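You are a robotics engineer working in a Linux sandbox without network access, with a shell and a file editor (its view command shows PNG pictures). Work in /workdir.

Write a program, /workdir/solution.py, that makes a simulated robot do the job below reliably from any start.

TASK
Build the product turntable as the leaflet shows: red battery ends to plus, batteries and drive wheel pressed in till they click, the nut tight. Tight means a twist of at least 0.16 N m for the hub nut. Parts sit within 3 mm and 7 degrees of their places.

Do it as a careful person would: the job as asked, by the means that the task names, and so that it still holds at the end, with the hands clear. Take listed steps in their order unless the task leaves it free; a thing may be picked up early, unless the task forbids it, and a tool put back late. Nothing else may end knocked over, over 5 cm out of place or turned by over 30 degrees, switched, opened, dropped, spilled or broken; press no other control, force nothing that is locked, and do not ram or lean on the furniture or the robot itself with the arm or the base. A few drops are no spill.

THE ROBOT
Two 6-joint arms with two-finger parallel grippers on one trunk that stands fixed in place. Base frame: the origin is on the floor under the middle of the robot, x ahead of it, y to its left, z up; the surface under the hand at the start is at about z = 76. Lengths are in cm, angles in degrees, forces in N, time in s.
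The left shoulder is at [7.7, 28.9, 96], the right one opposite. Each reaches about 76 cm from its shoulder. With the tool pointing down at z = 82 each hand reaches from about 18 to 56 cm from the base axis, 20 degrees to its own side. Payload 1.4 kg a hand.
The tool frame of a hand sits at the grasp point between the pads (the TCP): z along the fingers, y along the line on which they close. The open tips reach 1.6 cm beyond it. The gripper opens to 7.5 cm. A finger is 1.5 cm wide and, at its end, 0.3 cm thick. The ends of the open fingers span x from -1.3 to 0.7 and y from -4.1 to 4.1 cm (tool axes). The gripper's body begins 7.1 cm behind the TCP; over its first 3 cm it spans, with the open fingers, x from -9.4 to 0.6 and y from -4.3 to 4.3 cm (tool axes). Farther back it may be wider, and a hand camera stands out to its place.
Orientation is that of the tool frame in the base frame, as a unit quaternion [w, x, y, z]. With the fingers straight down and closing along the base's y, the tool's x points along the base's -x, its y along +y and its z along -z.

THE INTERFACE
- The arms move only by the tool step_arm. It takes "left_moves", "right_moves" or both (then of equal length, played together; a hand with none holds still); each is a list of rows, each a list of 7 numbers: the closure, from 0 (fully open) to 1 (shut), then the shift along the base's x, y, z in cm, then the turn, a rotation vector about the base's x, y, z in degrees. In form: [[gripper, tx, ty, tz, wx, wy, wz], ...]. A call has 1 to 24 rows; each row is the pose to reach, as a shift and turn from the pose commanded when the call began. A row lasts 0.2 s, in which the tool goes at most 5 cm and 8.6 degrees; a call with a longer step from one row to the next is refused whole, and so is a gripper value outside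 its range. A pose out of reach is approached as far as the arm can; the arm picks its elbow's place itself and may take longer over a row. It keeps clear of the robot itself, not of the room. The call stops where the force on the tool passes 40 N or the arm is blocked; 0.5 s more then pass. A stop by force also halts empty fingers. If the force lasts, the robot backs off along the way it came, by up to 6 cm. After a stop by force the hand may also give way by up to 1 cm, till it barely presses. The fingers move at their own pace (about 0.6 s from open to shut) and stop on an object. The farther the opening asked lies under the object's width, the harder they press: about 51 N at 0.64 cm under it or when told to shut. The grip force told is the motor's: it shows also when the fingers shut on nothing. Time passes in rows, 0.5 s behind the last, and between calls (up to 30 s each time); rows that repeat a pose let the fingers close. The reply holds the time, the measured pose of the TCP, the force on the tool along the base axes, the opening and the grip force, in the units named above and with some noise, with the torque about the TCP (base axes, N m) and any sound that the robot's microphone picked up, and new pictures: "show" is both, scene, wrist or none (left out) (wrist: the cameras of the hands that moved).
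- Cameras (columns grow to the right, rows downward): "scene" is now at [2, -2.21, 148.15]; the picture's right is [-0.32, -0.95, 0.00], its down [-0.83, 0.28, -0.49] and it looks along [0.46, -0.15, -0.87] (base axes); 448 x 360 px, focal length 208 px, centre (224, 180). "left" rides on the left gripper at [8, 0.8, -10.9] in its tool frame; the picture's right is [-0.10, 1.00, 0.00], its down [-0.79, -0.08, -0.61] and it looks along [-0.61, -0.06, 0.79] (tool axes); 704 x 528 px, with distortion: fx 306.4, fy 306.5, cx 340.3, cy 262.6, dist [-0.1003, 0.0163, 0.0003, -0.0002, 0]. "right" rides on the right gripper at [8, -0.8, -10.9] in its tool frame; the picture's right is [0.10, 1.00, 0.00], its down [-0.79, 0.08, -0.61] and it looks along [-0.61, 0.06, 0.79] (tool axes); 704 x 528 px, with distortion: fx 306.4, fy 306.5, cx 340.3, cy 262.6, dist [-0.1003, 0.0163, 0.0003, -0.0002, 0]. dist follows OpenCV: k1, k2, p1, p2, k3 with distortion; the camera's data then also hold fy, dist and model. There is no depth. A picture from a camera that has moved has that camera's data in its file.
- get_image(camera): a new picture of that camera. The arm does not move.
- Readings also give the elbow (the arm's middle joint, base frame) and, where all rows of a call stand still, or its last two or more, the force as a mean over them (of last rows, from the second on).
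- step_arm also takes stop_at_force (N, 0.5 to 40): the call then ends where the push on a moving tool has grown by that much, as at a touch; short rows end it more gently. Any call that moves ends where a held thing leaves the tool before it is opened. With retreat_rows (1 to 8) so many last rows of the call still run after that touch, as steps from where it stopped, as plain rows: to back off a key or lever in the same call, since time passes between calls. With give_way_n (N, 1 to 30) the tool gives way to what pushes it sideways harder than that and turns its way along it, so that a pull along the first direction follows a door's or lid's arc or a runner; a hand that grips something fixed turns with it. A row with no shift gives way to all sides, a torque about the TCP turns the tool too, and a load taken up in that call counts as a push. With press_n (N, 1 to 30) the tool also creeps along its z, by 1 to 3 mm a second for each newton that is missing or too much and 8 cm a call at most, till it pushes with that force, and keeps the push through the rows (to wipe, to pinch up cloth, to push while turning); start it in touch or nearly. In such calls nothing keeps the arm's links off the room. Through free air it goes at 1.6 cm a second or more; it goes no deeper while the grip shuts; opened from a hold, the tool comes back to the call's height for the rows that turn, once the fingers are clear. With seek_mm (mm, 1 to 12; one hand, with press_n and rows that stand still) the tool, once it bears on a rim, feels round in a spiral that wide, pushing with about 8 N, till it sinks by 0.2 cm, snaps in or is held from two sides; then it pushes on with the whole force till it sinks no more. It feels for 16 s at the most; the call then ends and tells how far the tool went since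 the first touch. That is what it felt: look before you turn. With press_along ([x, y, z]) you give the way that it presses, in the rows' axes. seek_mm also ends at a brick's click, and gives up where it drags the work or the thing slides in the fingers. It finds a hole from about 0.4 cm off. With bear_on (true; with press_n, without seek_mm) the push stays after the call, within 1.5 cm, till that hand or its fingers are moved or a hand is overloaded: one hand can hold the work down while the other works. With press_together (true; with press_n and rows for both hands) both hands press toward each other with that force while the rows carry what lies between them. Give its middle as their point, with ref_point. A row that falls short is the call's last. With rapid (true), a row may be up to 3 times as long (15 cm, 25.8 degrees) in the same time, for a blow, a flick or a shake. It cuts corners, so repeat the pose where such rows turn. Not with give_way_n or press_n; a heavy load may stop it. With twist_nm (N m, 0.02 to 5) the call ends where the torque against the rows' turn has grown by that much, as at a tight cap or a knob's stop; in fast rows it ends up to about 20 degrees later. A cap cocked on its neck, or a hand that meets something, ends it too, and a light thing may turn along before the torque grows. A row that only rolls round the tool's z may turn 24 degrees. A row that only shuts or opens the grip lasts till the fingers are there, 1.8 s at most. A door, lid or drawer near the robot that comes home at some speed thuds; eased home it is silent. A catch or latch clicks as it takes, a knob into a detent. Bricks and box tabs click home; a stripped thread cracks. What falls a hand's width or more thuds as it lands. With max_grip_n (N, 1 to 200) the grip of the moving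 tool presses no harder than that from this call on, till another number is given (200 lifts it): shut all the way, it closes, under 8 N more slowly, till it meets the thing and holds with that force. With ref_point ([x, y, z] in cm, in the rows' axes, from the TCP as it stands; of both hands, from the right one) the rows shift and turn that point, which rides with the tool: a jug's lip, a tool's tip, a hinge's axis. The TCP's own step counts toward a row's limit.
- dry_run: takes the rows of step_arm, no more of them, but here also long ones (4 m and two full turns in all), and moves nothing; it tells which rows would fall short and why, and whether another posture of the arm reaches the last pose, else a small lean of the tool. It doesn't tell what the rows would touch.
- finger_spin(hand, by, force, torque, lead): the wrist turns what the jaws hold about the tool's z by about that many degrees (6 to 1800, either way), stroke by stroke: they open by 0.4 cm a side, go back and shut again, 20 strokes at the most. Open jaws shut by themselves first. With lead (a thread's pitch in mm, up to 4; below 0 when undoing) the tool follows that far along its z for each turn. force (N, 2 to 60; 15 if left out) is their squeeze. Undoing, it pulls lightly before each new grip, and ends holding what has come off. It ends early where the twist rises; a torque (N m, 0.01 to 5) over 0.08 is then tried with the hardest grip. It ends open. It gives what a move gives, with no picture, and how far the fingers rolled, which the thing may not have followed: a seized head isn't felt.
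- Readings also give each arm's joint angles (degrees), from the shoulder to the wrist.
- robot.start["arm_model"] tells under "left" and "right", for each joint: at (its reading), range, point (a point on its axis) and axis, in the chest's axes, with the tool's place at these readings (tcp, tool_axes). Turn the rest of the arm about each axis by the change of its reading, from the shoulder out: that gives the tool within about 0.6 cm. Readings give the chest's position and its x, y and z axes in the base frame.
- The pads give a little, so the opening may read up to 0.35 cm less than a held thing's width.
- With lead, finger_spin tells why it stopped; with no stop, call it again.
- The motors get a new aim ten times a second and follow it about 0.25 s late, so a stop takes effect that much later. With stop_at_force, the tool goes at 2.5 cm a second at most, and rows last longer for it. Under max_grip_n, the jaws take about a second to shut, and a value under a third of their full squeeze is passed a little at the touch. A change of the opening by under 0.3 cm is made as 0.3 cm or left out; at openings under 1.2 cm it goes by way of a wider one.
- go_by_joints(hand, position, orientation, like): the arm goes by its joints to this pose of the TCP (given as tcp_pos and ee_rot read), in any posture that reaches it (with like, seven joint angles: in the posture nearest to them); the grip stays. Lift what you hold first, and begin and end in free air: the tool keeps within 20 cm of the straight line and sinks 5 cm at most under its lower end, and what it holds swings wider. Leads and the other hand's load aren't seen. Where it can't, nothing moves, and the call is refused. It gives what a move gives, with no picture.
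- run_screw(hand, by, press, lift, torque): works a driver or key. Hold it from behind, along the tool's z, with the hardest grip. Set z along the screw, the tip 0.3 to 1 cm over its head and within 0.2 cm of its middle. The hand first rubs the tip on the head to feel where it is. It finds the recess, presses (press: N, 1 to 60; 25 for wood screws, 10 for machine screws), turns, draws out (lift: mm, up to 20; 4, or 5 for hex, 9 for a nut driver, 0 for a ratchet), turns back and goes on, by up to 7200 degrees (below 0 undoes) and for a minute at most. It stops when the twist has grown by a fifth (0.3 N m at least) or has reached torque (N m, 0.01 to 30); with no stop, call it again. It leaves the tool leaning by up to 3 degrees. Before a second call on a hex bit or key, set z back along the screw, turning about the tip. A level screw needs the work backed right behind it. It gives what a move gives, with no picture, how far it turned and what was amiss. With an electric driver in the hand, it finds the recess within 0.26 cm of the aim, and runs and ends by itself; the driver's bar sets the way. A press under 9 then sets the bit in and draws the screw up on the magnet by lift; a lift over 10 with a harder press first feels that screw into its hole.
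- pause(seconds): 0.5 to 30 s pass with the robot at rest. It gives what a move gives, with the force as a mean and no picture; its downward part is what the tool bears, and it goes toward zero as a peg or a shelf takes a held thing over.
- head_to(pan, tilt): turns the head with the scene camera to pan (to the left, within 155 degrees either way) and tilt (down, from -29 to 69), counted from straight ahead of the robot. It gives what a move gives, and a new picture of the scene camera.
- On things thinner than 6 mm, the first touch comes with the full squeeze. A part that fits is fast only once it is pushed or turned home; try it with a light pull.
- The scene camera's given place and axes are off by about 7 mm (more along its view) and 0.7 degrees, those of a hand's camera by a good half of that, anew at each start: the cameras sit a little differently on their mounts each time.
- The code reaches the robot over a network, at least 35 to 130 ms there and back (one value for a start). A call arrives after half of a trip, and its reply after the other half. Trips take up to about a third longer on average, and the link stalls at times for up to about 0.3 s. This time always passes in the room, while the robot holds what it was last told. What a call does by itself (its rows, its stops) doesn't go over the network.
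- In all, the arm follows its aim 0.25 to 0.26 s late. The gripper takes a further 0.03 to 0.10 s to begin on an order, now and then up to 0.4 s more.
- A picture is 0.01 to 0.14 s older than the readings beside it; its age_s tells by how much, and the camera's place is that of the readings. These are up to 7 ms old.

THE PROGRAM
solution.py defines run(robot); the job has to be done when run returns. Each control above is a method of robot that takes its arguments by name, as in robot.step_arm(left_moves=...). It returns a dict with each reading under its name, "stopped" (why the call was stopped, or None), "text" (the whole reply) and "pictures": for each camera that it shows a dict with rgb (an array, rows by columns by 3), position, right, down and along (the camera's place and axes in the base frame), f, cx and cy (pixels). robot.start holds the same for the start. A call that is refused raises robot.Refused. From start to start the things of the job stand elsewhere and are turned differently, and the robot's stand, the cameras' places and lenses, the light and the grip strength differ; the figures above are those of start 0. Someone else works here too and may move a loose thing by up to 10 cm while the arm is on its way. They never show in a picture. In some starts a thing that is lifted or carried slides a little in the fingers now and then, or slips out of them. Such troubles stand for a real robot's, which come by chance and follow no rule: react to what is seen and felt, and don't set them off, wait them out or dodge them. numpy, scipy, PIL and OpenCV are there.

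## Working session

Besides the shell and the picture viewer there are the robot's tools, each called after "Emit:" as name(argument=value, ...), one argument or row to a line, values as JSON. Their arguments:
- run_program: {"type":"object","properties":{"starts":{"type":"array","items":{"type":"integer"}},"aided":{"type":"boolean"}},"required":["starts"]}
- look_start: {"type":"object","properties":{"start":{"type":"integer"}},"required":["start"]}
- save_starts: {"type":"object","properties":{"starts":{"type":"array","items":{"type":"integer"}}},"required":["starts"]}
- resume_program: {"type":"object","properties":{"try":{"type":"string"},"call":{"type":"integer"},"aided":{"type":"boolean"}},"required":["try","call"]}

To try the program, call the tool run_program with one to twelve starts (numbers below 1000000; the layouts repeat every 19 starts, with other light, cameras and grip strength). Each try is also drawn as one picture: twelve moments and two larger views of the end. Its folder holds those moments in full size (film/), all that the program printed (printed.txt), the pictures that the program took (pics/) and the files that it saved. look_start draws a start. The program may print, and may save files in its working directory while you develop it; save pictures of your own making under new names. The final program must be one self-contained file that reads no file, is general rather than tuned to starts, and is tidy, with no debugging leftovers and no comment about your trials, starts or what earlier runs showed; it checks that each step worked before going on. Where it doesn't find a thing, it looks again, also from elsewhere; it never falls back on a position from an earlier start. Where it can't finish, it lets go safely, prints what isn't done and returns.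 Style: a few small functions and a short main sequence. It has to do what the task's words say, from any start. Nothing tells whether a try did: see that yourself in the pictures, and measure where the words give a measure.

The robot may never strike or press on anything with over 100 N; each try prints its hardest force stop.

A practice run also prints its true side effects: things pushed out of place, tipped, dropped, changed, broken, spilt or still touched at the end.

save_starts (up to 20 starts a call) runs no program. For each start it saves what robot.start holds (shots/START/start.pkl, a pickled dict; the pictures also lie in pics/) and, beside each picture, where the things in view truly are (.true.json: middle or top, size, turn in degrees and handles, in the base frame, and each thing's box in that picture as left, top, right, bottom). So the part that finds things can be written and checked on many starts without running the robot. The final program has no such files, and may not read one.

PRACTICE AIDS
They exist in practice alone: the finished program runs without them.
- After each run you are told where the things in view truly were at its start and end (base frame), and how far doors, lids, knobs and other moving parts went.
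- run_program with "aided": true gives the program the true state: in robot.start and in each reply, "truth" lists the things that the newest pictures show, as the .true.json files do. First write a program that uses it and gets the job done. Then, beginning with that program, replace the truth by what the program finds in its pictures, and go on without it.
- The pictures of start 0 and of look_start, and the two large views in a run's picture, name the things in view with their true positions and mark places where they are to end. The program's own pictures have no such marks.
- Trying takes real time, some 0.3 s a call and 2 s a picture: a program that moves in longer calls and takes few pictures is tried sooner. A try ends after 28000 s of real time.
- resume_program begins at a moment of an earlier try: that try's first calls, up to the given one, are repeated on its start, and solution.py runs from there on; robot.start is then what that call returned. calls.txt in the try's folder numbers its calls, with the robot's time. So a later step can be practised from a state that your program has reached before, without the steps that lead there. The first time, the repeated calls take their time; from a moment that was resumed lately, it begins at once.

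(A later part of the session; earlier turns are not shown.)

View /workdir/v/a.png

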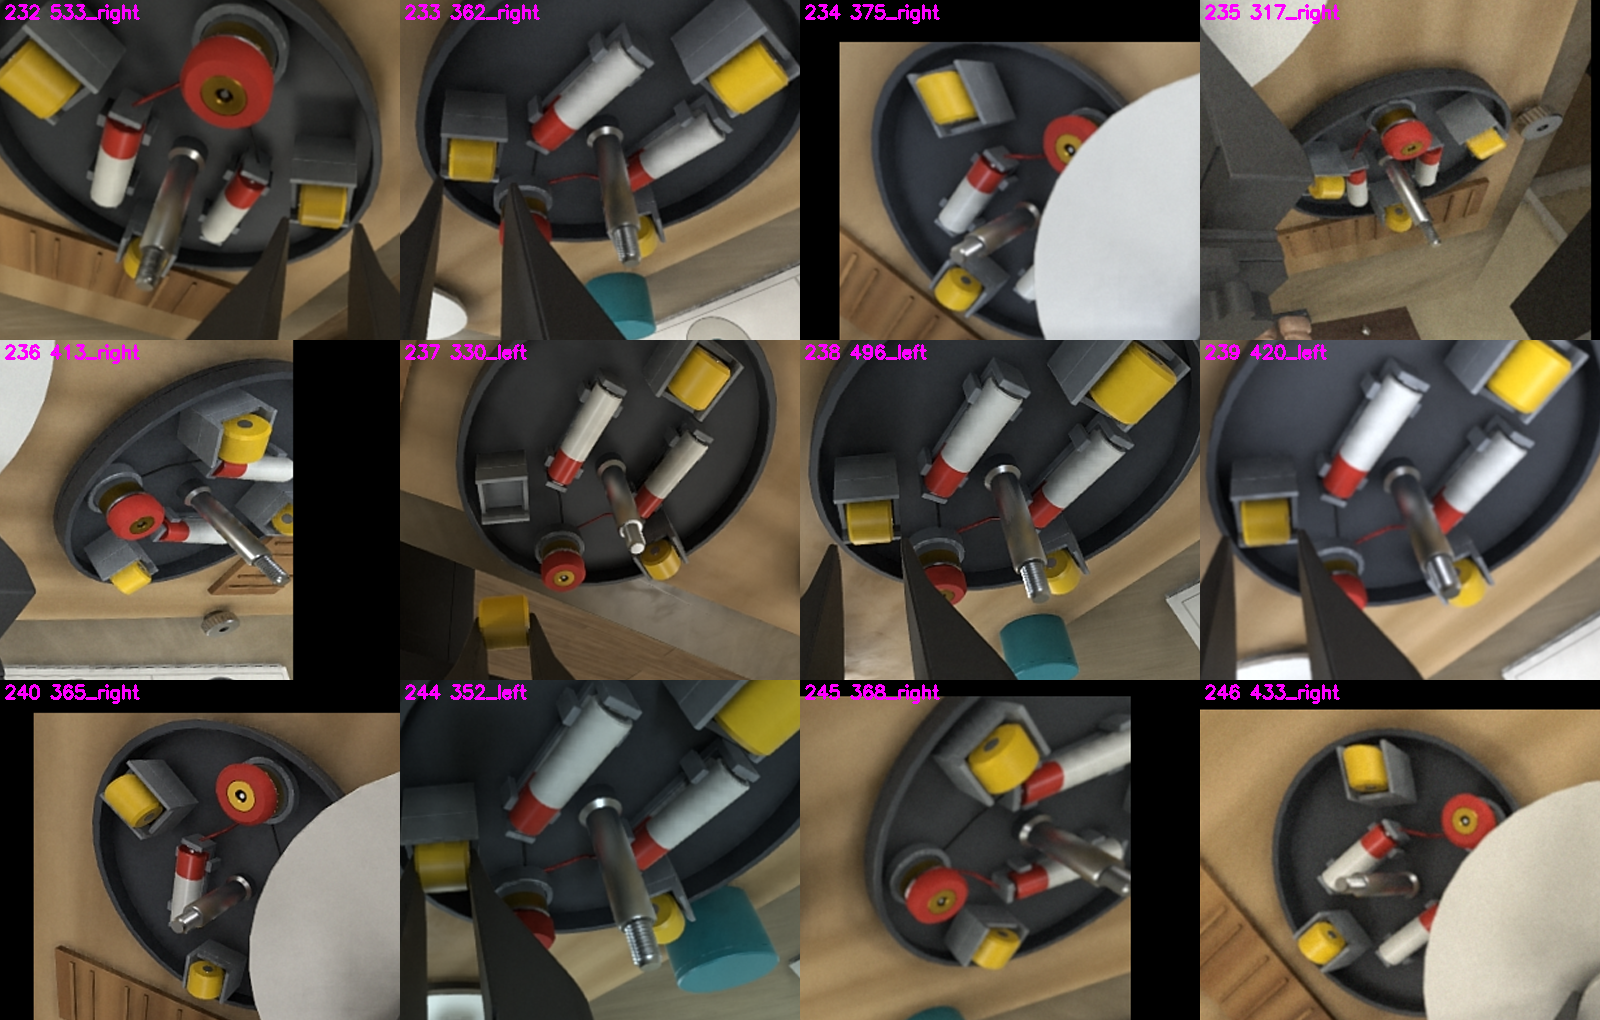

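View /workdir/start0/pics/000_scene.png

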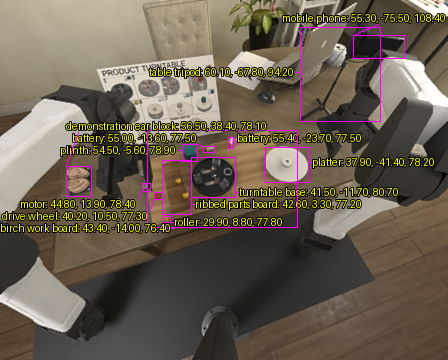

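Emit:
run_program(
  starts=[241,242,243,247,248,249,250,251,252,253,254,255],
  aided=false,
)

```text
start 241: the program ran to its end; ended at 1214 s after 729 calls; force stops 0; side effects: none; picture: runs/059_start241/film.png
truly, at the start (base frame, cm): turntable base middle [45.5, -1.8, 80.7], turned -90.0 degrees; roller middle [35.3, 19.3, 77.8], turned -57.0 degrees; roller middle [47.1, 11.5, 78.5], turned 57.0 degrees; roller middle [46.9, 15.8, 78.5], turned -52.0 degrees; motor middle [39.3, 27.0, 77.2], turned 2.0 degrees; platter middle [38.7, -24.4, 78.2], turned 25.0 degrees; plinth middle [61.9, -1.2, 78.9], turned -126.0 degrees; battery middle [60.9, 9.9, 77.5], turned 81.0 degrees; battery middle [62.9, 15.7, 77.3], turned 1.0 degrees; drive wheel middle [44.1, 22.2, 77.3], turned -110.0 degrees; hub nut middle [53.2, 22.9, 77.5], turned -102.0 degrees; ribbed parts board middle [46.5, 13.3, 77.2], turned -90.0 degrees; birch work board middle [47.5, -4.0, 76.4], turned -90.0 degrees
truly, at the end (base frame, cm): turntable base middle [45.4, -1.6, 80.7], turned -96.0 degrees; motor middle [44.8, -7.5, 79.2], turned -5.0 degrees; platter middle [45.4, -1.6, 81.7], turned 45.0 degrees; plinth middle [45.5, -1.6, 83.8], turned -81.0 degrees; hub nut middle [45.4, -1.6, 84.1], turned 35.0 degrees; mobile phone middle [60.3, -65.4, 108.4], turned -112.0 degrees; table tripod middle [65.1, -57.7, 94.2], turned -90.0 degrees; demonstration ear block middle [61.5, 48.4, 78.1], turned -90.0 degrees; ribbed parts board middle [46.5, 13.3, 77.2], turned -90.0 degrees; pocket camera middle [65.0, -60.1, 109.4], turned -112.0 degrees; camera swivel arm middle [65.6, -58.5, 114.3], turned to -0.0 degrees (shut -90.0, open 90.0); camera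 head middle [65.3, -59.5, 114.6], turned to -0.0 degrees (shut -45.0, open 45.0)
truly, parts that move: right mouse button slides from 0 (shut) to 1 (open) mm: -0 at the start, -0 to -0 on the way, -0 at the end; mouse wheel turns from 0 (shut) to 360 (open) degrees: -0 at the start, -0 to -0 on the way, -0 at the end; camera swivel arm turns from -90 (shut) to 90 (open) degrees: -0 at the start, -0 to -0 on the way, -0 at the end; camera head turns from -45 (shut) to 45 (open) degrees: -0 at the start, -0 to -0 on the way, -0 at the end; left mouse button slides from 0 (shut) to 1 (open) mm: -0 at the start, -0 to -0 on the way, -0 at the end
The hub nut twists back with 0.42 N m more than it did running free, after 6.1 turns.
The turntable is built.

start 242: the program ran to its end; ended at 1119 s after 768 calls; force stops 0; side effects: none; picture: runs/059_start242/film.png
truly, at the start (base frame, cm): turntable base middle [40.2, -9.8, 80.7], turned -90.0 degrees; roller middle [28.5, -9.3, 77.8], turned -94.0 degrees; roller middle [38.2, 4.5, 78.6], turned 55.0 degrees; roller middle [43.8, 4.0, 78.4], turned -147.0 degrees; motor middle [28.5, -17.1, 78.4], turned 98.0 degrees; platter middle [54.8, -30.2, 78.2], turned 180.0 degrees; plinth middle [58.0, -14.7, 78.7], turned -43.0 degrees; battery middle [55.0, 3.1, 77.5], turned -178.0 degrees; battery middle [28.4, 5.8, 77.5], turned -72.0 degrees; drive wheel middle [40.7, 13.3, 77.3], turned -90.0 degrees; hub nut middle [56.0, -6.1, 77.5], turned -140.0 degrees; birch work board middle [42.2, -12.0, 76.4], turned -90.0 degrees; ribbed parts board middle [41.2, 5.2, 77.2], turned -90.0 degrees; demonstration ear block middle [56.5, 43.4, 78.1], turned -90.0 degrees
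truly, at the end (base frame, cm): turntable base middle [40.2, -9.7, 80.7], turned -96.0 degrees; roller middle [40.8, -3.7, 80.2], turned -96.0 degrees; roller middle [45.2, -13.1, 80.2], turned 148.0 degrees; roller middle [34.7, -12.0, 80.2], turned -157.0 degrees; motor middle [39.7, -15.6, 79.2], turned 74.0 degrees; platter middle [40.2, -9.7, 81.7], turned 15.0 degrees; plinth middle [40.3, -9.7, 83.8], turned -54.0 degrees; battery middle [37.6, -8.3, 78.7], turned -96.0 degrees; battery middle [43.0, -8.8, 78.8], turned -95.0 degrees; hub nut middle [40.2, -9.7, 84.1], turned 118.0 degrees; demonstration ear block middle [56.5, 43.4, 78.1], turned -90.0 degrees; table tripod middle [60.1, -62.8, 94.2], turned -90.0 degrees; mobile phone middle [55.3, -70.5, 108.4], turned -112.0 degrees; pocket camera middle [60.0, -65.1, 109.4], turned -112.0 degrees; birch work board middle [42.2, -12.0, 76.4], turned -90.0 degrees; camera head middle [60.3, -64.6, 114.6], turned to -0.0 degrees (shut -45.0, open 45.0)
truly, parts that move: camera head turns from -45 (shut) to 45 (open) degrees: -0 at the start, -0 to -0 on the way, -0 at the end; right mouse button slides from 0 (shut) to 1 (open) mm: -0 at the start, -0 to -0 on the way, -0 at the end; mouse wheel turns from 0 (shut) to 360 (open) degrees: -0 at the start, -0 to -0 on the way, -0 at the end; left mouse button slides from 0 (shut) to 1 (open) mm: -0 at the start, -0 to -0 on the way, -0 at the end
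The hub nut twists back with 0.40 N m more than it did running free, after 6.1 turns.
The turntable is built.

start 243: the program ran to its end; ended at 1275 s after 911 calls; force stops 0; side effects: none; picture: runs/059_start243/film.png
truly, at the start (base frame, cm): turntable base middle [35.5, -11.8, 80.7], turned -90.0 degrees; roller middle [27.1, 0.3, 78.6], turned 6.0 degrees; roller middle [31.7, 9.3, 77.7], turned 129.0 degrees; roller middle [37.0, 3.2, 78.4], turned -90.0 degrees; motor middle [25.8, 9.7, 78.4], turned -122.0 degrees; platter middle [27.6, -38.2, 78.1], turned 173.0 degrees; plinth middle [50.7, -16.7, 78.9], turned -179.0 degrees; battery middle [48.4, 5.5, 77.9], turned 160.0 degrees; battery middle [47.5, -7.7, 77.5], turned -64.0 degrees; drive wheel middle [31.9, 12.1, 77.3], turned -78.0 degrees; hub nut middle [46.9, 11.4, 77.5], turned -77.0 degrees; birch work board middle [37.5, -14.0, 76.4], turned -90.0 degrees; ribbed parts board middle [36.5, 3.2, 77.2], turned -90.0 degrees; demonstration ear block middle [51.5, 38.4, 78.1], turned -90.0 degrees; turntable leaflet middle [66.2, -14.8, 89.3], turned -86.0 degrees
truly, at the end (base frame, cm): turntable base middle [35.4, -11.7, 80.7], turned -92.0 degrees; motor middle [35.2, -17.6, 79.2], turned -128.0 degrees; platter middle [35.3, -11.7, 81.7], turned 137.0 degrees; plinth middle [35.3, -11.7, 83.8], turned 147.0 degrees; hub nut middle [35.4, -11.7, 84.1], turned -108.0 degrees; demonstration ear block middle [51.5, 38.4, 78.1], turned -90.0 degrees; table tripod middle [55.1, -67.8, 94.2], turned -90.0 degrees; birch work board middle [37.5, -14.0, 76.4], turned -90.0 degrees; pocket camera middle [55.0, -70.1, 109.4], turned -112.0 degrees; mobile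 phone middle [50.3, -75.5, 108.4], turned -112.0 degrees; camera swivel arm middle [55.6, -68.5, 114.3], turned to -0.0 degrees (shut -90.0, open 90.0); camera head middle [55.3, -69.6, 114.6], turned to -0.0 degrees (shut -45.0, open 45.0)
truly, parts that move: right mouse button slides from 0 (shut) to 1 (open) mm: -0 at the start, -0 to -0 on the way, -0 at the end; camera swivel arm turns from -90 (shut) to 90 (open) degrees: -0 at the start, -0 to -0 on the way, -0 at the end; camera head turns from -45 (shut) to 45 (open) degrees: -0 at the start, -0 to -0 on the way, -0 at the end; mouse wheel turns from 0 (shut) to 360 (open) degrees: -0 at the start, -0 to -0 on the way, -0 at the end
The hub nut twists back with 0.37 N m more than it did running free, after 6.0 turns.
Trying again: the plinth doesn't go into its place.
The turntable is built.

start 247: the program ran to its end; ended at 1099 s after 673 calls; force stops 0; side effects: none; picture: runs/059_start247/film.png
truly, at the start (base frame, cm): turntable base middle [41.5, -11.7, 80.7], turned -91.0 degrees; roller middle [29.9, 8.8, 77.8], turned -118.0 degrees; roller middle [36.4, 0.4, 78.4], turned -101.0 degrees; roller middle [43.0, 1.8, 78.5], turned 127.0 degrees; motor middle [44.8, 13.9, 78.4], turned -25.0 degrees; platter middle [37.9, -41.4, 78.2], turned 21.0 degrees; plinth middle [54.5, -5.6, 78.9], turned 80.0 degrees; battery middle [55.4, -23.7, 77.5], turned 148.0 degrees; battery middle [55.0, -13.6, 77.5], turned 97.0 degrees; drive wheel middle [40.2, 10.5, 77.3], turned 69.0 degrees; hub nut middle [51.3, 13.8, 77.5], turned -80.0 degrees; ribbed parts board middle [42.6, 3.3, 77.2], turned -91.0 degrees; birch work board middle [43.4, -14.0, 76.4], turned -91.0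 degrees; demonstration ear block middle [56.5, 38.4, 78.1], turned -90.0 degrees
truly, at the end (base frame, cm): turntable base middle [41.4, -11.7, 80.7], turned -93.0 degrees; motor middle [41.2, -17.7, 79.2], turned 5.0 degrees; platter middle [41.4, -11.7, 81.7], turned 126.0 degrees; plinth middle [41.5, -11.7, 83.8], turned -79.0 degrees; hub nut middle [41.4, -11.7, 84.1], turned -153.0 degrees; demonstration ear block middle [56.5, 38.4, 78.1], turned -90.0 degrees; birch work board middle [43.4, -14.0, 76.4], turned -91.0 degrees; table tripod middle [60.1, -67.8, 94.2], turned -90.0 degrees; mobile phone middle [55.3, -75.5, 108.4], turned -112.0 degrees; pocket camera middle [60.0, -70.1, 109.4], turned -112.0 degrees
truly, parts that move: right mouse button slides from 0 (shut) to 1 (open) mm: -0 at the start, -0 to -0 on the way, -0 at the end; mouse wheel turns from 0 (shut) to 360 (open) degrees: -0 at the start, -0 to -0 on the way, -0 at the end; ear plug case lid turns from 0 (shut) to 170 (open) degrees: 26 at the start, 26 to 26 on the way, 26 at the end
The hub nut twists back with 0.37 N m more than it did running free, after 6.0 turns.
The turntable is built.

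start 248: the program ran to its end; ended at 1037 s after 651 calls; force stops 0; side effects: none; picture: runs/059_start248/film.png
truly, at the start (base frame, cm): turntable base middle [30.7, -9.4, 80.7], turned 77.0 degrees; roller middle [54.2, -14.7, 76.9], turned -163.0 degrees; roller middle [35.2, 12.4, 77.8], turned 112.0 degrees; roller middle [36.7, 6.1, 78.4], turned 87.0 degrees; motor middle [47.7, 15.0, 78.4], turned 77.0 degrees; platter middle [34.3, -30.7, 78.2], turned -179.0 degrees; plinth middle [51.4, -21.6, 78.9], turned 88.0 degrees; battery middle [34.0, 18.8, 77.3], turned 107.0 degrees; battery middle [41.7, 5.0, 78.3], turned -70.0 degrees; drive wheel middle [39.9, 15.1, 77.3], turned 142.0 degrees; hub nut middle [47.6, -2.0, 77.5], turned 108.0 degrees; ribbed parts board middle [36.2, 7.1, 77.2], turned -90.0 degrees; birch work board middle [37.2, -10.2, 76.4], turned -90.0 degrees; turntable leaflet middle [70.4, 4.5, 89.3], turned -78.0 degrees; demonstration ear block middle [51.5, 43.4, 78.1], turned -90.0 degrees
truly, at the end (base frame, cm): turntable base middle [30.7, -9.3, 80.7], turned 75.0 degrees; roller middle [29.1, -15.1, 80.2], turned 75.0 degrees; roller middle [26.3, -5.3, 80.2], turned 137.0 degrees; motor middle [32.2, -3.6, 79.2], turned -126.0 degrees; platter middle [30.7, -9.4, 81.7], turned -3.0 degrees; plinth middle [30.7, -9.4, 83.8], turned -52.0 degrees; battery middle [27.7, -9.8, 78.8], turned 75.0 degrees; battery middle [33.0, -11.2, 78.7], turned 75.0 degrees; drive wheel middle [32.2, -3.6, 80.5], turned 177.0 degrees; hub nut middle [30.7, -9.3, 84.1], turned 79.0 degrees; demonstration ear block middle [51.5, 43.4, 78.1], turned -90.0 degrees; table tripod middle [55.1, -62.8, 94.2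], turned -90.0 degrees; mobile phone middle [50.3, -70.5, 108.4], turned -112.0 degrees; pocket camera middle [55.0, -65.1, 109.4], turned -112.0 degrees; camera swivel arm middle [55.6, -63.5, 114.3], turned to -0.0 degrees (shut -90.0, open 90.0); camera head middle [55.3, -64.6, 114.6], turned to -0.0 degrees (shut -45.0, open 45.0)
truly, parts that move: camera swivel arm turns from -90 (shut) to 90 (open) degrees: -0 at the start, -0 to -0 on the way, -0 at the end; right mouse button slides from 0 (shut) to 1 (open) mm: -0 at the start, -0 to -0 on the way, -0 at the end; camera head turns from -45 (shut) to 45 (open) degrees: -0 at the start, -0 to -0 on the way, -0 at the end
The hub nut twists back with 0.35 N m more than it did running free, after 6.0 turns.
The turntable is built.

start 249: the program ran to its end; ended at 1040 s after 646 calls; force stops 0; side effects: none; picture: runs/059_start249/film.png
truly, at the start (base frame, cm): turntable base middle [40.5, -4.4, 80.7], turned -90.0 degrees; roller middle [46.6, 17.3, 77.8], turned 163.0 degrees; roller middle [39.1, 7.6, 78.6], turned -1.0 degrees; roller middle [37.6, 11.2, 78.4], turned -88.0 degrees; motor middle [28.4, -4.0, 78.4], turned 11.0 degrees; platter middle [38.0, -29.4, 78.2], turned 12.0 degrees; plinth middle [58.7, -17.7, 78.6], turned 13.0 degrees; battery middle [51.6, 12.0, 78.3], turned 162.0 degrees; battery middle [56.0, -0.6, 77.5], turned -51.0 degrees; drive wheel middle [41.2, 18.7, 77.3], turned -90.0 degrees; hub nut middle [27.1, 8.4, 77.1], turned -14.0 degrees; ribbed parts board middle [41.7, 10.6, 77.2], turned -90.0 degrees; birch work board middle [42.5, -6.7, 76.4], turned -90.0 degrees
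truly, at the end (base frame, cm): turntable base middle [40.5, -4.4, 80.7], turned -94.0 degrees; motor middle [40.1, -10.3, 79.2], turned 61.0 degrees; platter middle [40.5, -4.4, 81.7], turned -14.0 degrees; plinth middle [40.5, -4.4, 83.8], turned 16.0 degrees; hub nut middle [40.5, -4.4, 84.1], turned 115.0 degrees; table tripod middle [60.1, -57.8, 94.2], turned -90.0 degrees; demonstration ear block middle [56.5, 48.4, 78.1], turned -90.0 degrees; mobile phone middle [55.3, -65.5, 108.4], turned -112.0 degrees; pocket camera middle [60.0, -60.1, 109.4], turned -112.0 degrees; camera swivel arm middle [60.6, -58.5, 114.3], turned to -0.0 degrees (shut -90.0, open 90.0); camera head middle [60.3, -59.6, 114.6], turned to -0.0 degrees (shut -45.0, open 45.0); ribbed parts board middle [41.7, 10.6, 77.2], turned -90.0 degrees
truly, parts that move: camera swivel arm turns from -90 (shut) to 90 (open) degrees: -0 at the start, -0 to -0 on the way, -0 at the end; right mouse button slides from 0 (shut) to 1 (open) mm: -0 at the start, -0 to -0 on the way, -0 at the end; mouse wheel turns from 0 (shut) to 360 (open) degrees: -0 at the start, -0 to -0 on the way, -0 at the end; camera head turns from -45 (shut) to 45 (open) degrees: -0 at the start, -0 to -0 on the way, -0 at the end; ear plug case lid turns from 0 (shut) to 170 (open) degrees: 26 at the start, 26 to 26 on the way, 26 at the end
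The hub nut twists back with 0.34 N m more than it did running free, after 6.1 turns.
The turntable is built.

start 250: the program ran to its end; ended at 1332 s after 825 calls; force stops 0; side effects: none; picture: runs/059_start250/film.png
truly, at the start (base frame, cm): turntable base middle [41.8, -16.1, 80.7], turned -169.0 degrees; roller middle [59.0, -13.9, 77.8], turned -65.0 degrees; roller middle [50.7, 9.1, 77.7], turned 172.0 degrees; roller middle [42.3, -6.7, 77.8], turned -2.0 degrees; motor middle [29.7, -2.0, 77.2], turned 86.0 degrees; platter middle [43.1, -41.1, 78.2], turned -112.0 degrees; plinth middle [61.8, -27.4, 78.9], turned 143.0 degrees; battery middle [59.9, -6.0, 77.5], turned 150.0 degrees; battery middle [38.9, 13.1, 77.5], turned -168.0 degrees; drive wheel middle [46.0, 11.3, 77.3], turned -90.0 degrees; hub nut middle [58.2, 11.4, 77.5], turned 1.0 degrees; birch work board middle [47.5, -14.0, 76.4], turned -90.0 degrees; ribbed parts board middle [46.5, 3.2, 77.2], turned -90.0 degrees; demonstration ear block middle [61.5, 38.4, 78.1], turned -90.0 degrees
truly, at the end (base frame, cm): turntable base middle [41.8, -16.0, 80.7], turned -176.0 degrees; motor middle [35.9, -16.5, 79.2], turned 124.0 degrees; platter middle [41.8, -16.0, 81.7], turned -53.0 degrees; plinth middle [41.8, -16.0, 83.8], turned 145.0 degrees; hub nut middle [41.8, -16.0, 84.1], turned 179.0 degrees; demonstration ear block middle [61.5, 38.4, 78.1], turned -90.0 degrees; birch work board middle [47.5, -14.0, 76.4], turned -90.0 degrees
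truly, parts that move: right mouse button slides from 0 (shut) to 1 (open) mm: -0 at the start, -0 to -0 on the way, -0 at the end; mouse wheel turns from 0 (shut) to 360 (open) degrees: -0 at the start, -0 to -0 on the way, -0 at the end
Trying again: the roller isn't where it was.
The hub nut twists back with 0.29 N m more than it did running free, after 6.1 turns.
The turntable is built.

start 251: the program ran to its end; ended at 1579 s after 904 calls; force stops 0; side effects: none; picture: runs/059_start251/film.png
truly, at the start (base frame, cm): turntable base middle [50.6, 1.5, 80.7], turned -91.0 degrees; roller middle [39.2, 23.1, 77.8], turned 163.0 degrees; roller middle [45.4, 16.6, 78.4], turned -94.0 degrees; roller middle [52.7, 10.8, 77.7], turned 144.0 degrees; motor middle [34.9, 1.8, 77.2], turned -92.0 degrees; platter middle [50.4, -24.4, 78.2], turned -173.0 degrees; plinth middle [68.4, -1.9, 78.7], turned -75.0 degrees; battery middle [67.8, 10.8, 77.3], turned 167.0 degrees; battery middle [57.3, 22.1, 77.5], turned -160.0 degrees; drive wheel middle [47.9, 24.3, 77.3], turned -177.0 degrees; hub nut middle [62.6, 27.0, 77.5], turned -121.0 degrees; ribbed parts board middle [51.7, 16.5, 77.2], turned -91.0 degrees; birch work board middle [52.5, -0.8, 76.4], turned -91.0 degrees
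truly, at the end (base frame, cm): turntable base middle [50.5, 1.7, 80.7], turned -89.0 degrees; motor middle [50.5, -4.2, 79.2], turned -144.0 degrees; platter middle [50.5, 1.7, 81.7], turned 84.0 degrees; plinth middle [50.4, 1.7, 83.8], turned -82.0 degrees; mobile phone middle [65.3, -60.5, 108.4], turned -112.0 degrees; ribbed parts board middle [51.8, 16.5, 77.2], turned -91.0 degrees; table tripod middle [70.1, -52.8, 94.2], turned -90.0 degrees
truly, parts that move: right mouse button slides from 0 (shut) to 1 (open) mm: -0 at the start, -0 to -0 on the way, -0 at the end; mouse wheel turns from 0 (shut) to 360 (open) degrees: -0 at the start, -0 to -0 on the way, -0 at the end; camera head turns from -45 (shut) to 45 (open) degrees: -0 at the start, -0 to -0 on the way, -0 at the end; left mouse button slides from 0 (shut) to 1 (open) mm: -0 at the start, -0 to -0 on the way, -0 at the end; camera swivel arm turns from -90 (shut) to 90 (open) degrees: -0 at the start, -0 to -0 on the way, -0 at the end
Trying again: the right arm doesn't get to its aim.
The hub nut twists back with 0.27 N m more than it did running free, after 6.1 turns.
The turntable is built.

start 252: the program ran to its end; ended at 1107 s after 660 calls; force stops 0; side effects: none; picture: runs/059_start252/film.png
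truly, at the start (base frame, cm): turntable base middle [36.2, -13.2, 80.7], turned -90.0 degrees; roller middle [21.5, 3.9, 76.9], turned 38.0 degrees; roller middle [40.5, -0.8, 78.5], turned 4.0 degrees; roller middle [36.9, 7.4, 77.7], turned 170.0 degrees; motor middle [23.9, -12.9, 78.4], turned 27.0 degrees; platter middle [36.6, -41.7, 78.2], turned 170.0 degrees; plinth middle [51.7, -25.6, 78.9], turned 46.0 degrees; battery middle [50.2, 5.0, 77.5], turned -54.0 degrees; battery middle [48.5, -11.6, 77.5], turned -75.0 degrees; drive wheel middle [36.7, 9.9, 77.3], turned -90.0 degrees; hub nut middle [50.9, 11.6, 77.5], turned 123.0 degrees; birch work board middle [38.2, -15.4, 76.4], turned -90.0 degrees; demonstration ear block middle [51.5, 38.4, 78.1], turned -90.0 degrees; ribbed parts board middle [37.2, 1.8, 77.2], turned -90.0 degrees; turntable leaflet middle [72.0, -13.8, 89.3], turned -82.0 degrees
truly, at the end (base frame, cm): turntable base middle [36.2, -13.2, 80.7], turned -91.0 degrees; motor middle [36.1, -19.1, 79.2], turned -124.0 degrees; platter middle [36.2, -13.2, 81.7], turned -101.0 degrees; plinth middle [36.2, -13.1, 83.8], turned -88.0 degrees; hub nut middle [36.2, -13.2, 84.1], turned -133.0 degrees; demonstration ear block middle [51.5, 38.4, 78.1], turned -90.0 degrees; birch work board middle [38.2, -15.4, 76.4], turned -90.0 degrees; table tripod middle [55.1, -67.8, 94.2], turned -90.0 degrees; camera cable middle [66.4, -63.1, 89.2]
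truly, parts that move: right mouse button slides from 0 (shut) to 1 (open) mm: -0 at the start, -0 to -0 on the way, -0 at the end; mouse wheel turns from 0 (shut) to 360 (open) degrees: -0 at the start, -0 to -0 on the way, -0 at the end; left mouse button slides from 0 (shut) to 1 (open) mm: -0 at the start, -0 to -0 on the way, -0 at the end
The hub nut twists back with 0.38 N m more than it did running free, after 6.0 turns.
The turntable is built.

start 253: the program ran to its end; ended at 1171 s after 702 calls; force stops 0; side effects: none; picture: runs/059_start253/film.png
truly, at the start (base frame, cm): turntable base middle [45.4, -1.7, 80.7], turned -85.0 degrees; roller middle [60.3, 12.0, 77.8], turned -47.0 degrees; roller middle [45.7, 11.0, 78.5], turned 68.0 degrees; roller middle [49.3, 13.1, 78.6], turned -113.0 degrees; motor middle [59.1, 18.4, 78.4], turned -172.0 degrees; platter middle [43.4, -26.8, 78.2], turned 97.0 degrees; plinth middle [60.5, -13.7, 78.9], turned 132.0 degrees; battery middle [34.6, -7.3, 77.5], turned 88.0 degrees; battery middle [47.3, -12.9, 77.5], turned -3.0 degrees; drive wheel middle [43.9, 21.4, 77.3], turned -85.0 degrees; hub nut middle [58.2, 24.8, 77.5], turned -24.0 degrees; ribbed parts board middle [45.1, 13.4, 77.2], turned -85.0 degrees; birch work board middle [47.5, -3.7, 76.4], turned -85.0 degrees; mobile phone middle [60.3, -65.4, 108.4], turned -112.0 degrees; table tripod middle [65.1, -57.7, 94.2], turned -90.0 degrees; camera head middle [65.3, -59.5, 114.6], turned to -0.0 degrees (shut -45.0, open 45.0)
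truly, at the end (base frame, cm): turntable base middle [45.3, -1.6, 80.7], turned -85.0 degrees; motor middle [45.8, -7.5, 79.2], turned 146.0 degrees; platter middle [45.3, -1.6, 81.7], turned -159.0 degrees; plinth middle [45.3, -1.6, 83.8], turned 22.0 degrees; hub nut middle [45.3, -1.6, 84.1], turned -83.0 degrees; demonstration ear block middle [61.5, 48.4, 78.1], turned -90.0 degrees; mobile phone middle [60.3, -65.4, 108.4], turned -112.0 degrees; table tripod middle [65.1, -57.7, 94.2], turned -90.0 degrees; ribbed parts board middle [45.1, 13.4, 77.2], turned -85.0 degrees; pocket camera middle [65.0, -60.1, 109.4], turned -112.0 degrees; camera swivel arm middle [65.6, -58.5, 114.3], turned to -0.0 degrees (shut -90.0, open 90.0)
truly, parts that move: camera head turns from -45 (shut) to 45 (open) degrees: -0 at the start, -0 to -0 on the way, -0 at the end; right mouse button slides from 0 (shut) to 1 (open) mm: -0 at the start, -0 to -0 on the way, -0 at the end; mouse wheel turns from 0 (shut) to 360 (open) degrees: -0 at the start, -0 to -0 on the way, -0 at the end; ear plug case lid turns from 0 (shut) to 170 (open) degrees: 26 at the start, 26 to 26 on the way, 26 at the end; left mouse button slides from 0 (shut) to 1 (open) mm: -0 at the start, -0 to -0 on the way, -0 at the end; camera swivel arm turns from -90 (shut) to 90 (open) degrees: -0 at the start, -0 to -0 on the way, -0 at the end
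The hub nut twists back with 0.26 N m more than it did running free, after 6.1 turns.
The turntable is built.

start 254: the program ran to its end; ended at 1074 s after 716 calls; force stops 0; side effects: none; picture: runs/059_start254/film.png
truly, at the start (base frame, cm): turntable base middle [35.5, -11.8, 80.7], turned -90.0 degrees; roller middle [23.3, -1.0, 77.8], turned 17.0 degrees; roller middle [30.1, 11.6, 77.8], turned -156.0 degrees; roller middle [40.7, 4.3, 78.6], turned 40.0 degrees; motor middle [50.8, 11.6, 78.4], turned -14.0 degrees; platter middle [47.1, -36.0, 78.2], turned 169.0 degrees; plinth middle [47.5, -21.8, 78.9], turned -90.0 degrees; battery middle [50.8, -12.8, 77.5], turned -64.0 degrees; battery middle [44.5, 0.5, 78.3], turned 13.0 degrees; drive wheel middle [36.0, 11.3, 77.3], turned -90.0 degrees; hub nut middle [23.8, -9.7, 77.5], turned -16.0 degrees; birch work board middle [37.5, -14.0, 76.4], turned -90.0 degrees; ribbed parts board middle [36.5, 3.2, 77.2], turned -90.0 degrees
truly, at the end (base frame, cm): turntable base middle [35.6, -11.8, 80.7], turned -91.0 degrees; roller middle [30.3, -14.5, 80.2], turned 27.0 degrees; roller middle [35.7, -5.9, 80.2], turned -91.0 degrees; roller middle [40.8, -14.8, 80.2], turned 151.0 degrees; motor middle [35.5, -17.8, 79.2], turned -63.0 degrees; platter middle [35.6, -11.8, 81.7], turned -129.0 degrees; plinth middle [35.5, -11.8, 83.8], turned 39.0 degrees; battery middle [38.3, -10.6, 78.8], turned -91.0 degrees; battery middle [32.9, -10.5, 78.8], turned -91.0 degrees; drive wheel middle [35.5, -17.8, 80.5], turned -110.0 degrees; hub nut middle [35.6, -11.8, 84.1], turned -127.0 degrees; demonstration ear block middle [51.5, 38.4, 78.1], turned -90.0 degrees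; table tripod middle [55.1, -67.8, 94.2], turned -90.0 degrees; birch work board middle [37.5, -14.0, 76.4], turned -90.0 degrees; camera cable middle [66.4, -63.1, 89.2]
truly, parts that move: right mouse button slides from 0 (shut) to 1 (open) mm: -0 at the start, -0 to -0 on the way, -0 at the end; ear plug case lid turns from 0 (shut) to 170 (open) degrees: 26 at the start, 26 to 26 on the way, 26 at the end; camera swivel arm turns from -90 (shut) to 90 (open) degrees: -0 at the start, -0 to -0 on the way, -0 at the end; mouse wheel turns from 0 (shut) to 360 (open) degrees: -0 at the start, -0 to -0 on the way, -0 at the end; left mouse button slides from 0 (shut) to 1 (open) mm: -0 at the start, -0 to -0 on the way, -0 at the end
Trying again: the right arm didn't finish a move: stopped in row 8 (right hand): the held thing left the tool; the commanded pose is now the measured one.
Trying again: the right arm didn't finish a move: out of reach.
The hub nut twists back with 0.32 N m more than it did running free, after 6.1 turns.
The turntable is built.

start 255: the program ran to its end; ended at 1364 s after 828 calls; force stops 0; side effects: none; picture: runs/059_start255/film.png
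truly, at the start (base frame, cm): turntable base middle [45.4, -7.4, 80.7], turned -90.0 degrees; roller middle [56.2, -12.8, 77.8], turned -75.0 degrees; roller middle [41.1, 15.5, 77.8], turned 1.0 degrees; roller middle [47.0, 10.2, 78.4], turned -83.0 degrees; motor middle [41.7, 17.8, 78.4], turned -94.0 degrees; platter middle [38.8, -30.9, 78.2], turned 22.0 degrees; plinth middle [31.1, -12.5, 78.6], turned 98.0 degrees; battery middle [62.4, -5.8, 77.4], turned -168.0 degrees; battery middle [53.2, 0.1, 77.5], turned 16.0 degrees; drive wheel middle [50.0, 16.4, 77.3], turned 172.0 degrees; hub nut middle [61.6, 8.1, 77.5], turned -37.0 degrees; birch work board middle [47.3, -9.7, 76.4], turned -90.0 degrees; ribbed parts board middle [46.5, 7.6, 77.2], turned -90.0 degrees
truly, at the end (base frame, cm): turntable base middle [45.5, -7.2, 80.7], turned -99.0 degrees; motor middle [44.7, -13.1, 79.2], turned -49.0 degrees; platter middle [45.5, -7.2, 81.7], turned -76.0 degrees; plinth middle [45.5, -7.2, 83.8], turned -126.0 degrees; hub nut middle [45.5, -7.2, 84.1], turned 53.0 degrees; demonstration ear block middle [61.5, 43.4, 78.1], turned -90.0 degrees; table tripod middle [65.1, -62.8, 94.2], turned -90.0 degrees; mobile phone middle [60.3, -70.5, 108.4], turned -112.0 degrees; pocket camera middle [65.0, -65.1, 109.4], turned -112.0 degrees
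truly, parts that move: right mouse button slides from 0 (shut) to 1 (open) mm: -0 at the start, -0 to -0 on the way, -0 at the end; mouse wheel turns from 0 (shut) to 360 (open) degrees: -0 at the start, -0 to -0 on the way, -0 at the end; left mouse button slides from 0 (shut) to 1 (open) mm: -0 at the start, -0 to -0 on the way, -0 at the end; ear plug case lid turns from 0 (shut) to 170 (open) degrees: 26 at the start, 26 to 26 on the way, 26 at the end
Trying again: the drive wheel isn't held as it should be.
Trying again: the drive wheel isn't held as it should be.
Trying again: the right arm didn't finish a move: stopped in row 6 (right hand): the held thing left the tool; the commanded pose is now the measured one.
The hub nut twists back with 0.32 N m more than it did running free, after 6.1 turns.
The turntable is built.
```

```bash
cd /workdir; python3 inner.py 059; cp v/a.png v/inner059.png
python3 - <<'E'
import cv2,glob,numpy as np
ims=[]
for d in sorted(glob.glob('runs/058_start*')+glob.glob('runs/059_start*')):
    im=cv2.imread(d+'/film.png')[600:1000,70:570]
    t=cv2.resize(im,(325,260),interpolation=cv2.INTER_AREA)
    f=sorted(glob.glob(d+'/film/*.png'))[-1]; im=cv2.imread(f)
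    t=cv2.resize(im,(320,257),interpolation=cv2.INTER_AREA)
    cv2.putText(t,d[-3:],(4,18),0,.6,(255,0,255),2); ims.append(t)
cv2.imwrite('v/ends.png',np.vstack([np.hstack(ims[i:i+6]) for i in range(0,24,6)]))
E
```

```text
runs/059_start241/pics/329_left.png
runs/059_start242/pics/333_right.png
runs/059_start243/pics/309_right.png
runs/059_start247/pics/301_right.png
runs/059_start248/pics/333_right.png
runs/059_start249/pics/304_left.png
runs/059_start250/pics/386_right.png
runs/059_start251/pics/493_left.png
runs/059_start252/pics/376_right.png
runs/059_start253/pics/371_right.png
runs/059_start254/pics/339_right.png
runs/059_start255/pics/517_right.png
```

View /workdir/v/inner059.png

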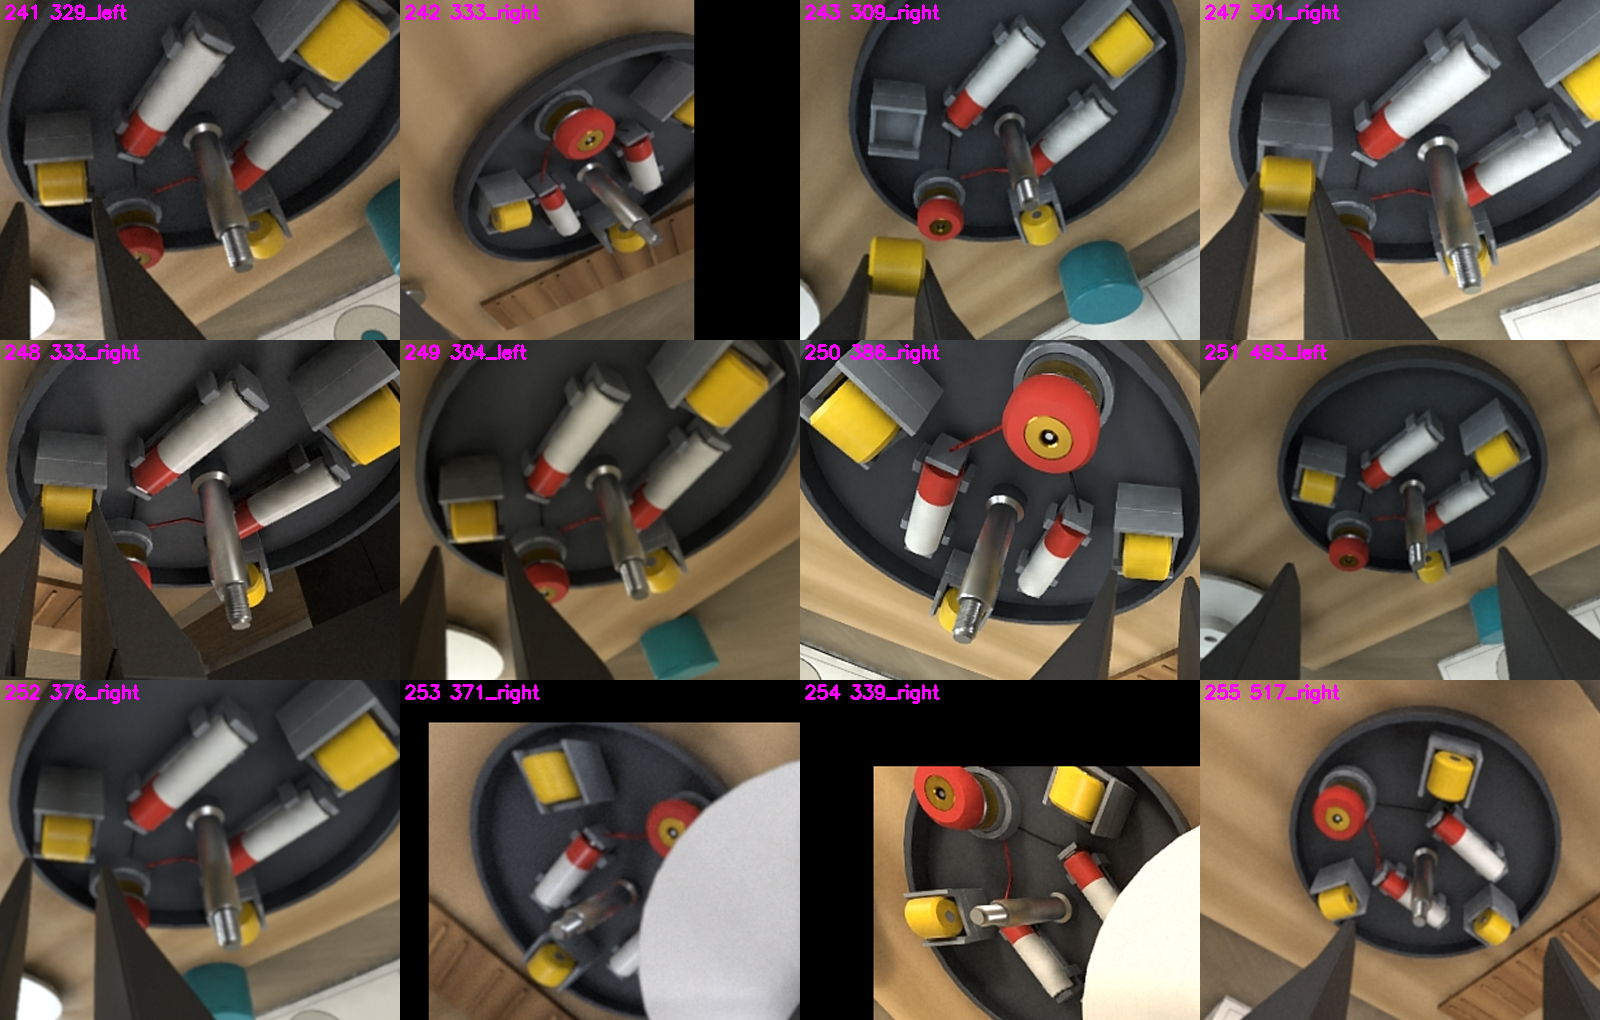

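View /workdir/v/ends.png

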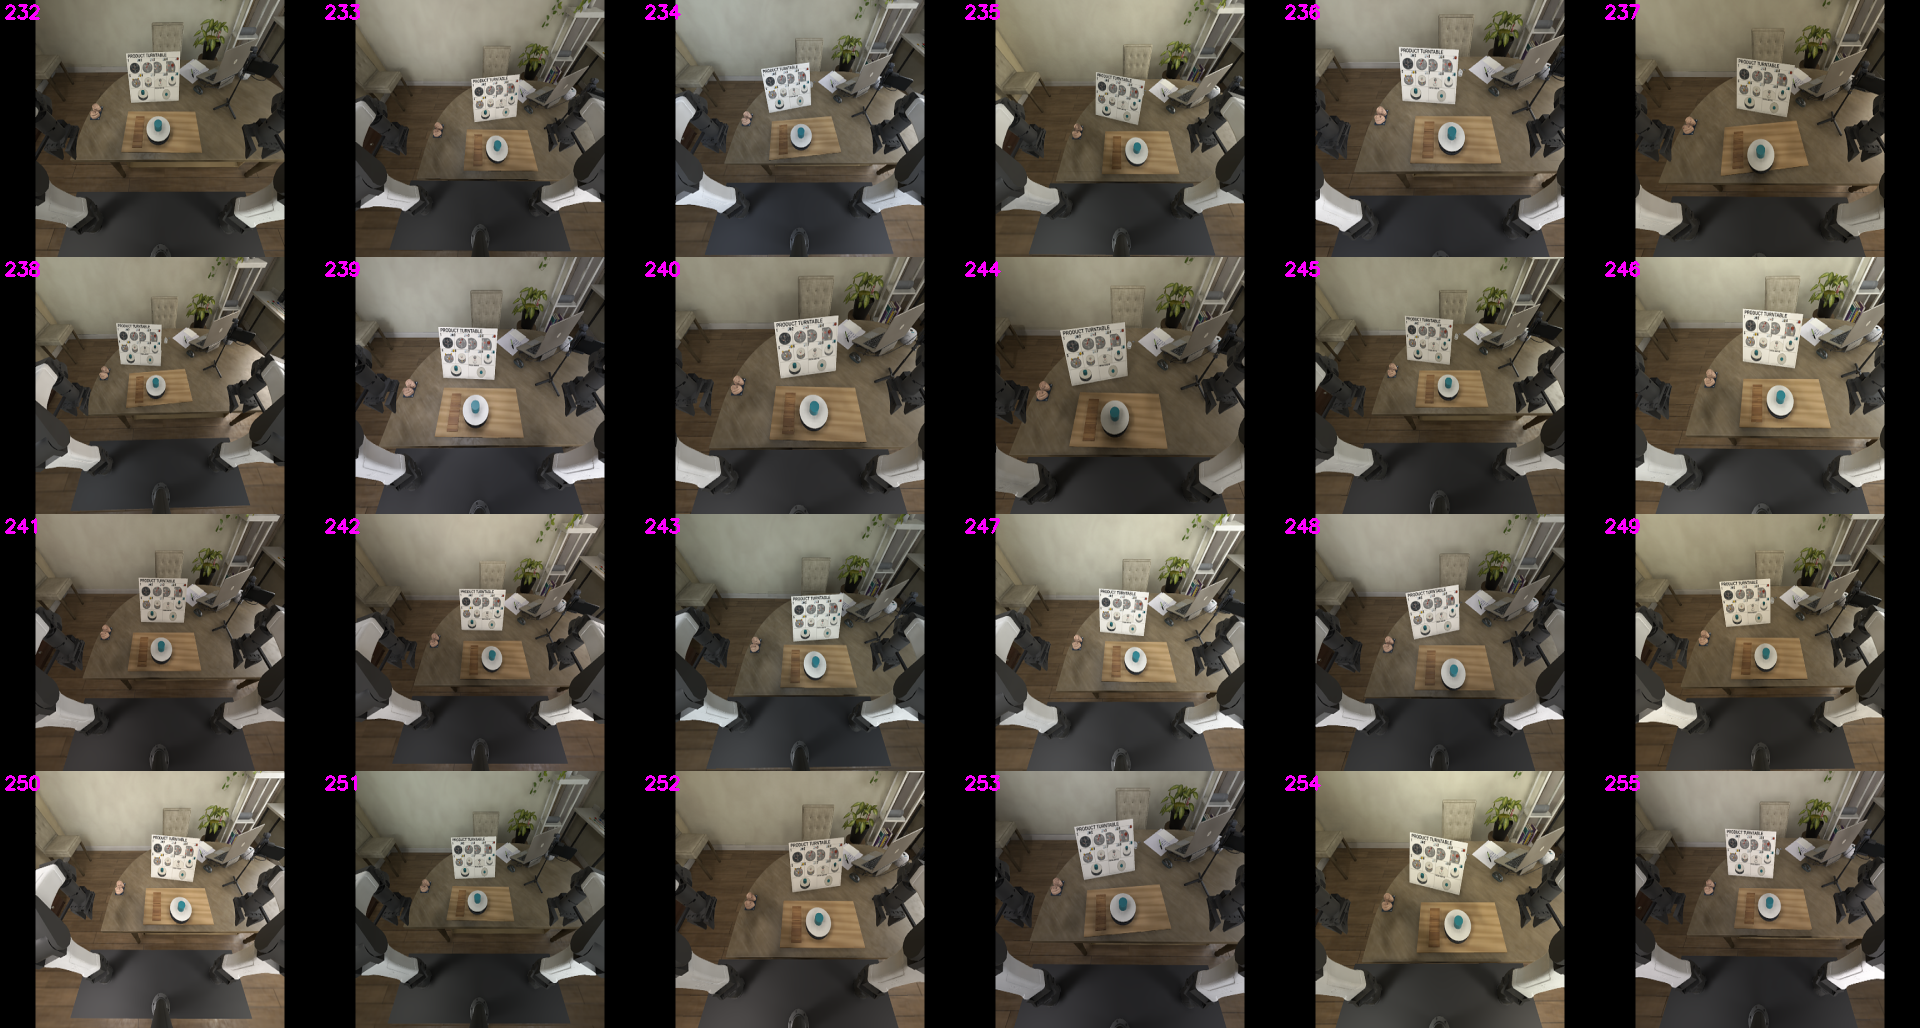

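```bash
cd /workdir; cmp solution.py runs/059_start255/solution.py && cmp solution.py runs/058_start232/solution.py && echo "same file as tried"; grep -nE "^import|^from|open\(|imread|imwrite|pickle|truth|np\.load|np\.save|sleep" solution.py; grep -n "print(" solution.py; echo; grep -H "Trying again\|Stopped" runs/05[89]_start*/printed.txt | sed 's/runs\///; s/\/printed.txt//' | cut -c1-150; grep -l "Trying again" runs/05[89]_start*/printed.txt | wc -l; grep -ho "with [0-9.]* N m" runs/05[89]_start*/printed.txt | sort | sed -n '1p;$p'
```

```text
same file as tried
7:from collections import namedtuple
8:from contextlib import suppress
9:from copy import copy
11:import cv2
12:import numpy as np
13:from numpy.linalg import inv, norm
14:from scipy.optimize import least_squares
15:from scipy.spatial import cKDTree
16:from scipy.spatial.transform import Rotation
1118:                print(f"Looking again: {trouble}.")
1663:                print(f"The hub nut twists back with {more:.2f} N m more than it did running free, after {self.turns:.1f} turns.")
1704:            print(f"Trying again: {trouble}.")
1735:            print(f"Trying again: {trouble}.")
1756:        print("The turntable is built.")
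1758:        print(f"Stopped: {trouble}. Not done: {', '.join(seat.kind.name for seat in to_do)}.")

058_start232:Trying again: the right arm didn't finish a move: stopped in row 7 (right hand): the held thing left the tool; the commanded pose is now 
058_start232:Trying again: the left arm didn't finish a move: out of reach.
058_start232:Trying again: the left arm didn't finish a move: out of reach.
058_start232:Trying again: the right arm didn't finish a move: out of reach.
058_start236:Trying again: the battery isn't held as it should be.
058_start240:Trying again: the hub nut is held askew.
058_start246:Trying again: the right arm didn't finish a move: stopped in row 7 (right hand): the held thing left the tool; the commanded pose is now 
059_start243:Trying again: the plinth doesn't go into its place.
059_start250:Trying again: the roller isn't where it was.
059_start251:Trying again: the right arm doesn't get to its aim.
059_start254:Trying again: the right arm didn't finish a move: stopped in row 8 (right hand): the held thing left the tool; the commanded pose is now 
059_start254:Trying again: the right arm didn't finish a move: out of reach.
059_start255:Trying again: the drive wheel isn't held as it should be.
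059_start255:Trying again: the drive wheel isn't held as it should be.
059_start255:Trying again: the right arm didn't finish a move: stopped in row 6 (right hand): the held thing left the tool; the commanded pose is now 
9
with 0.21 N m
with 0.42 N m
```

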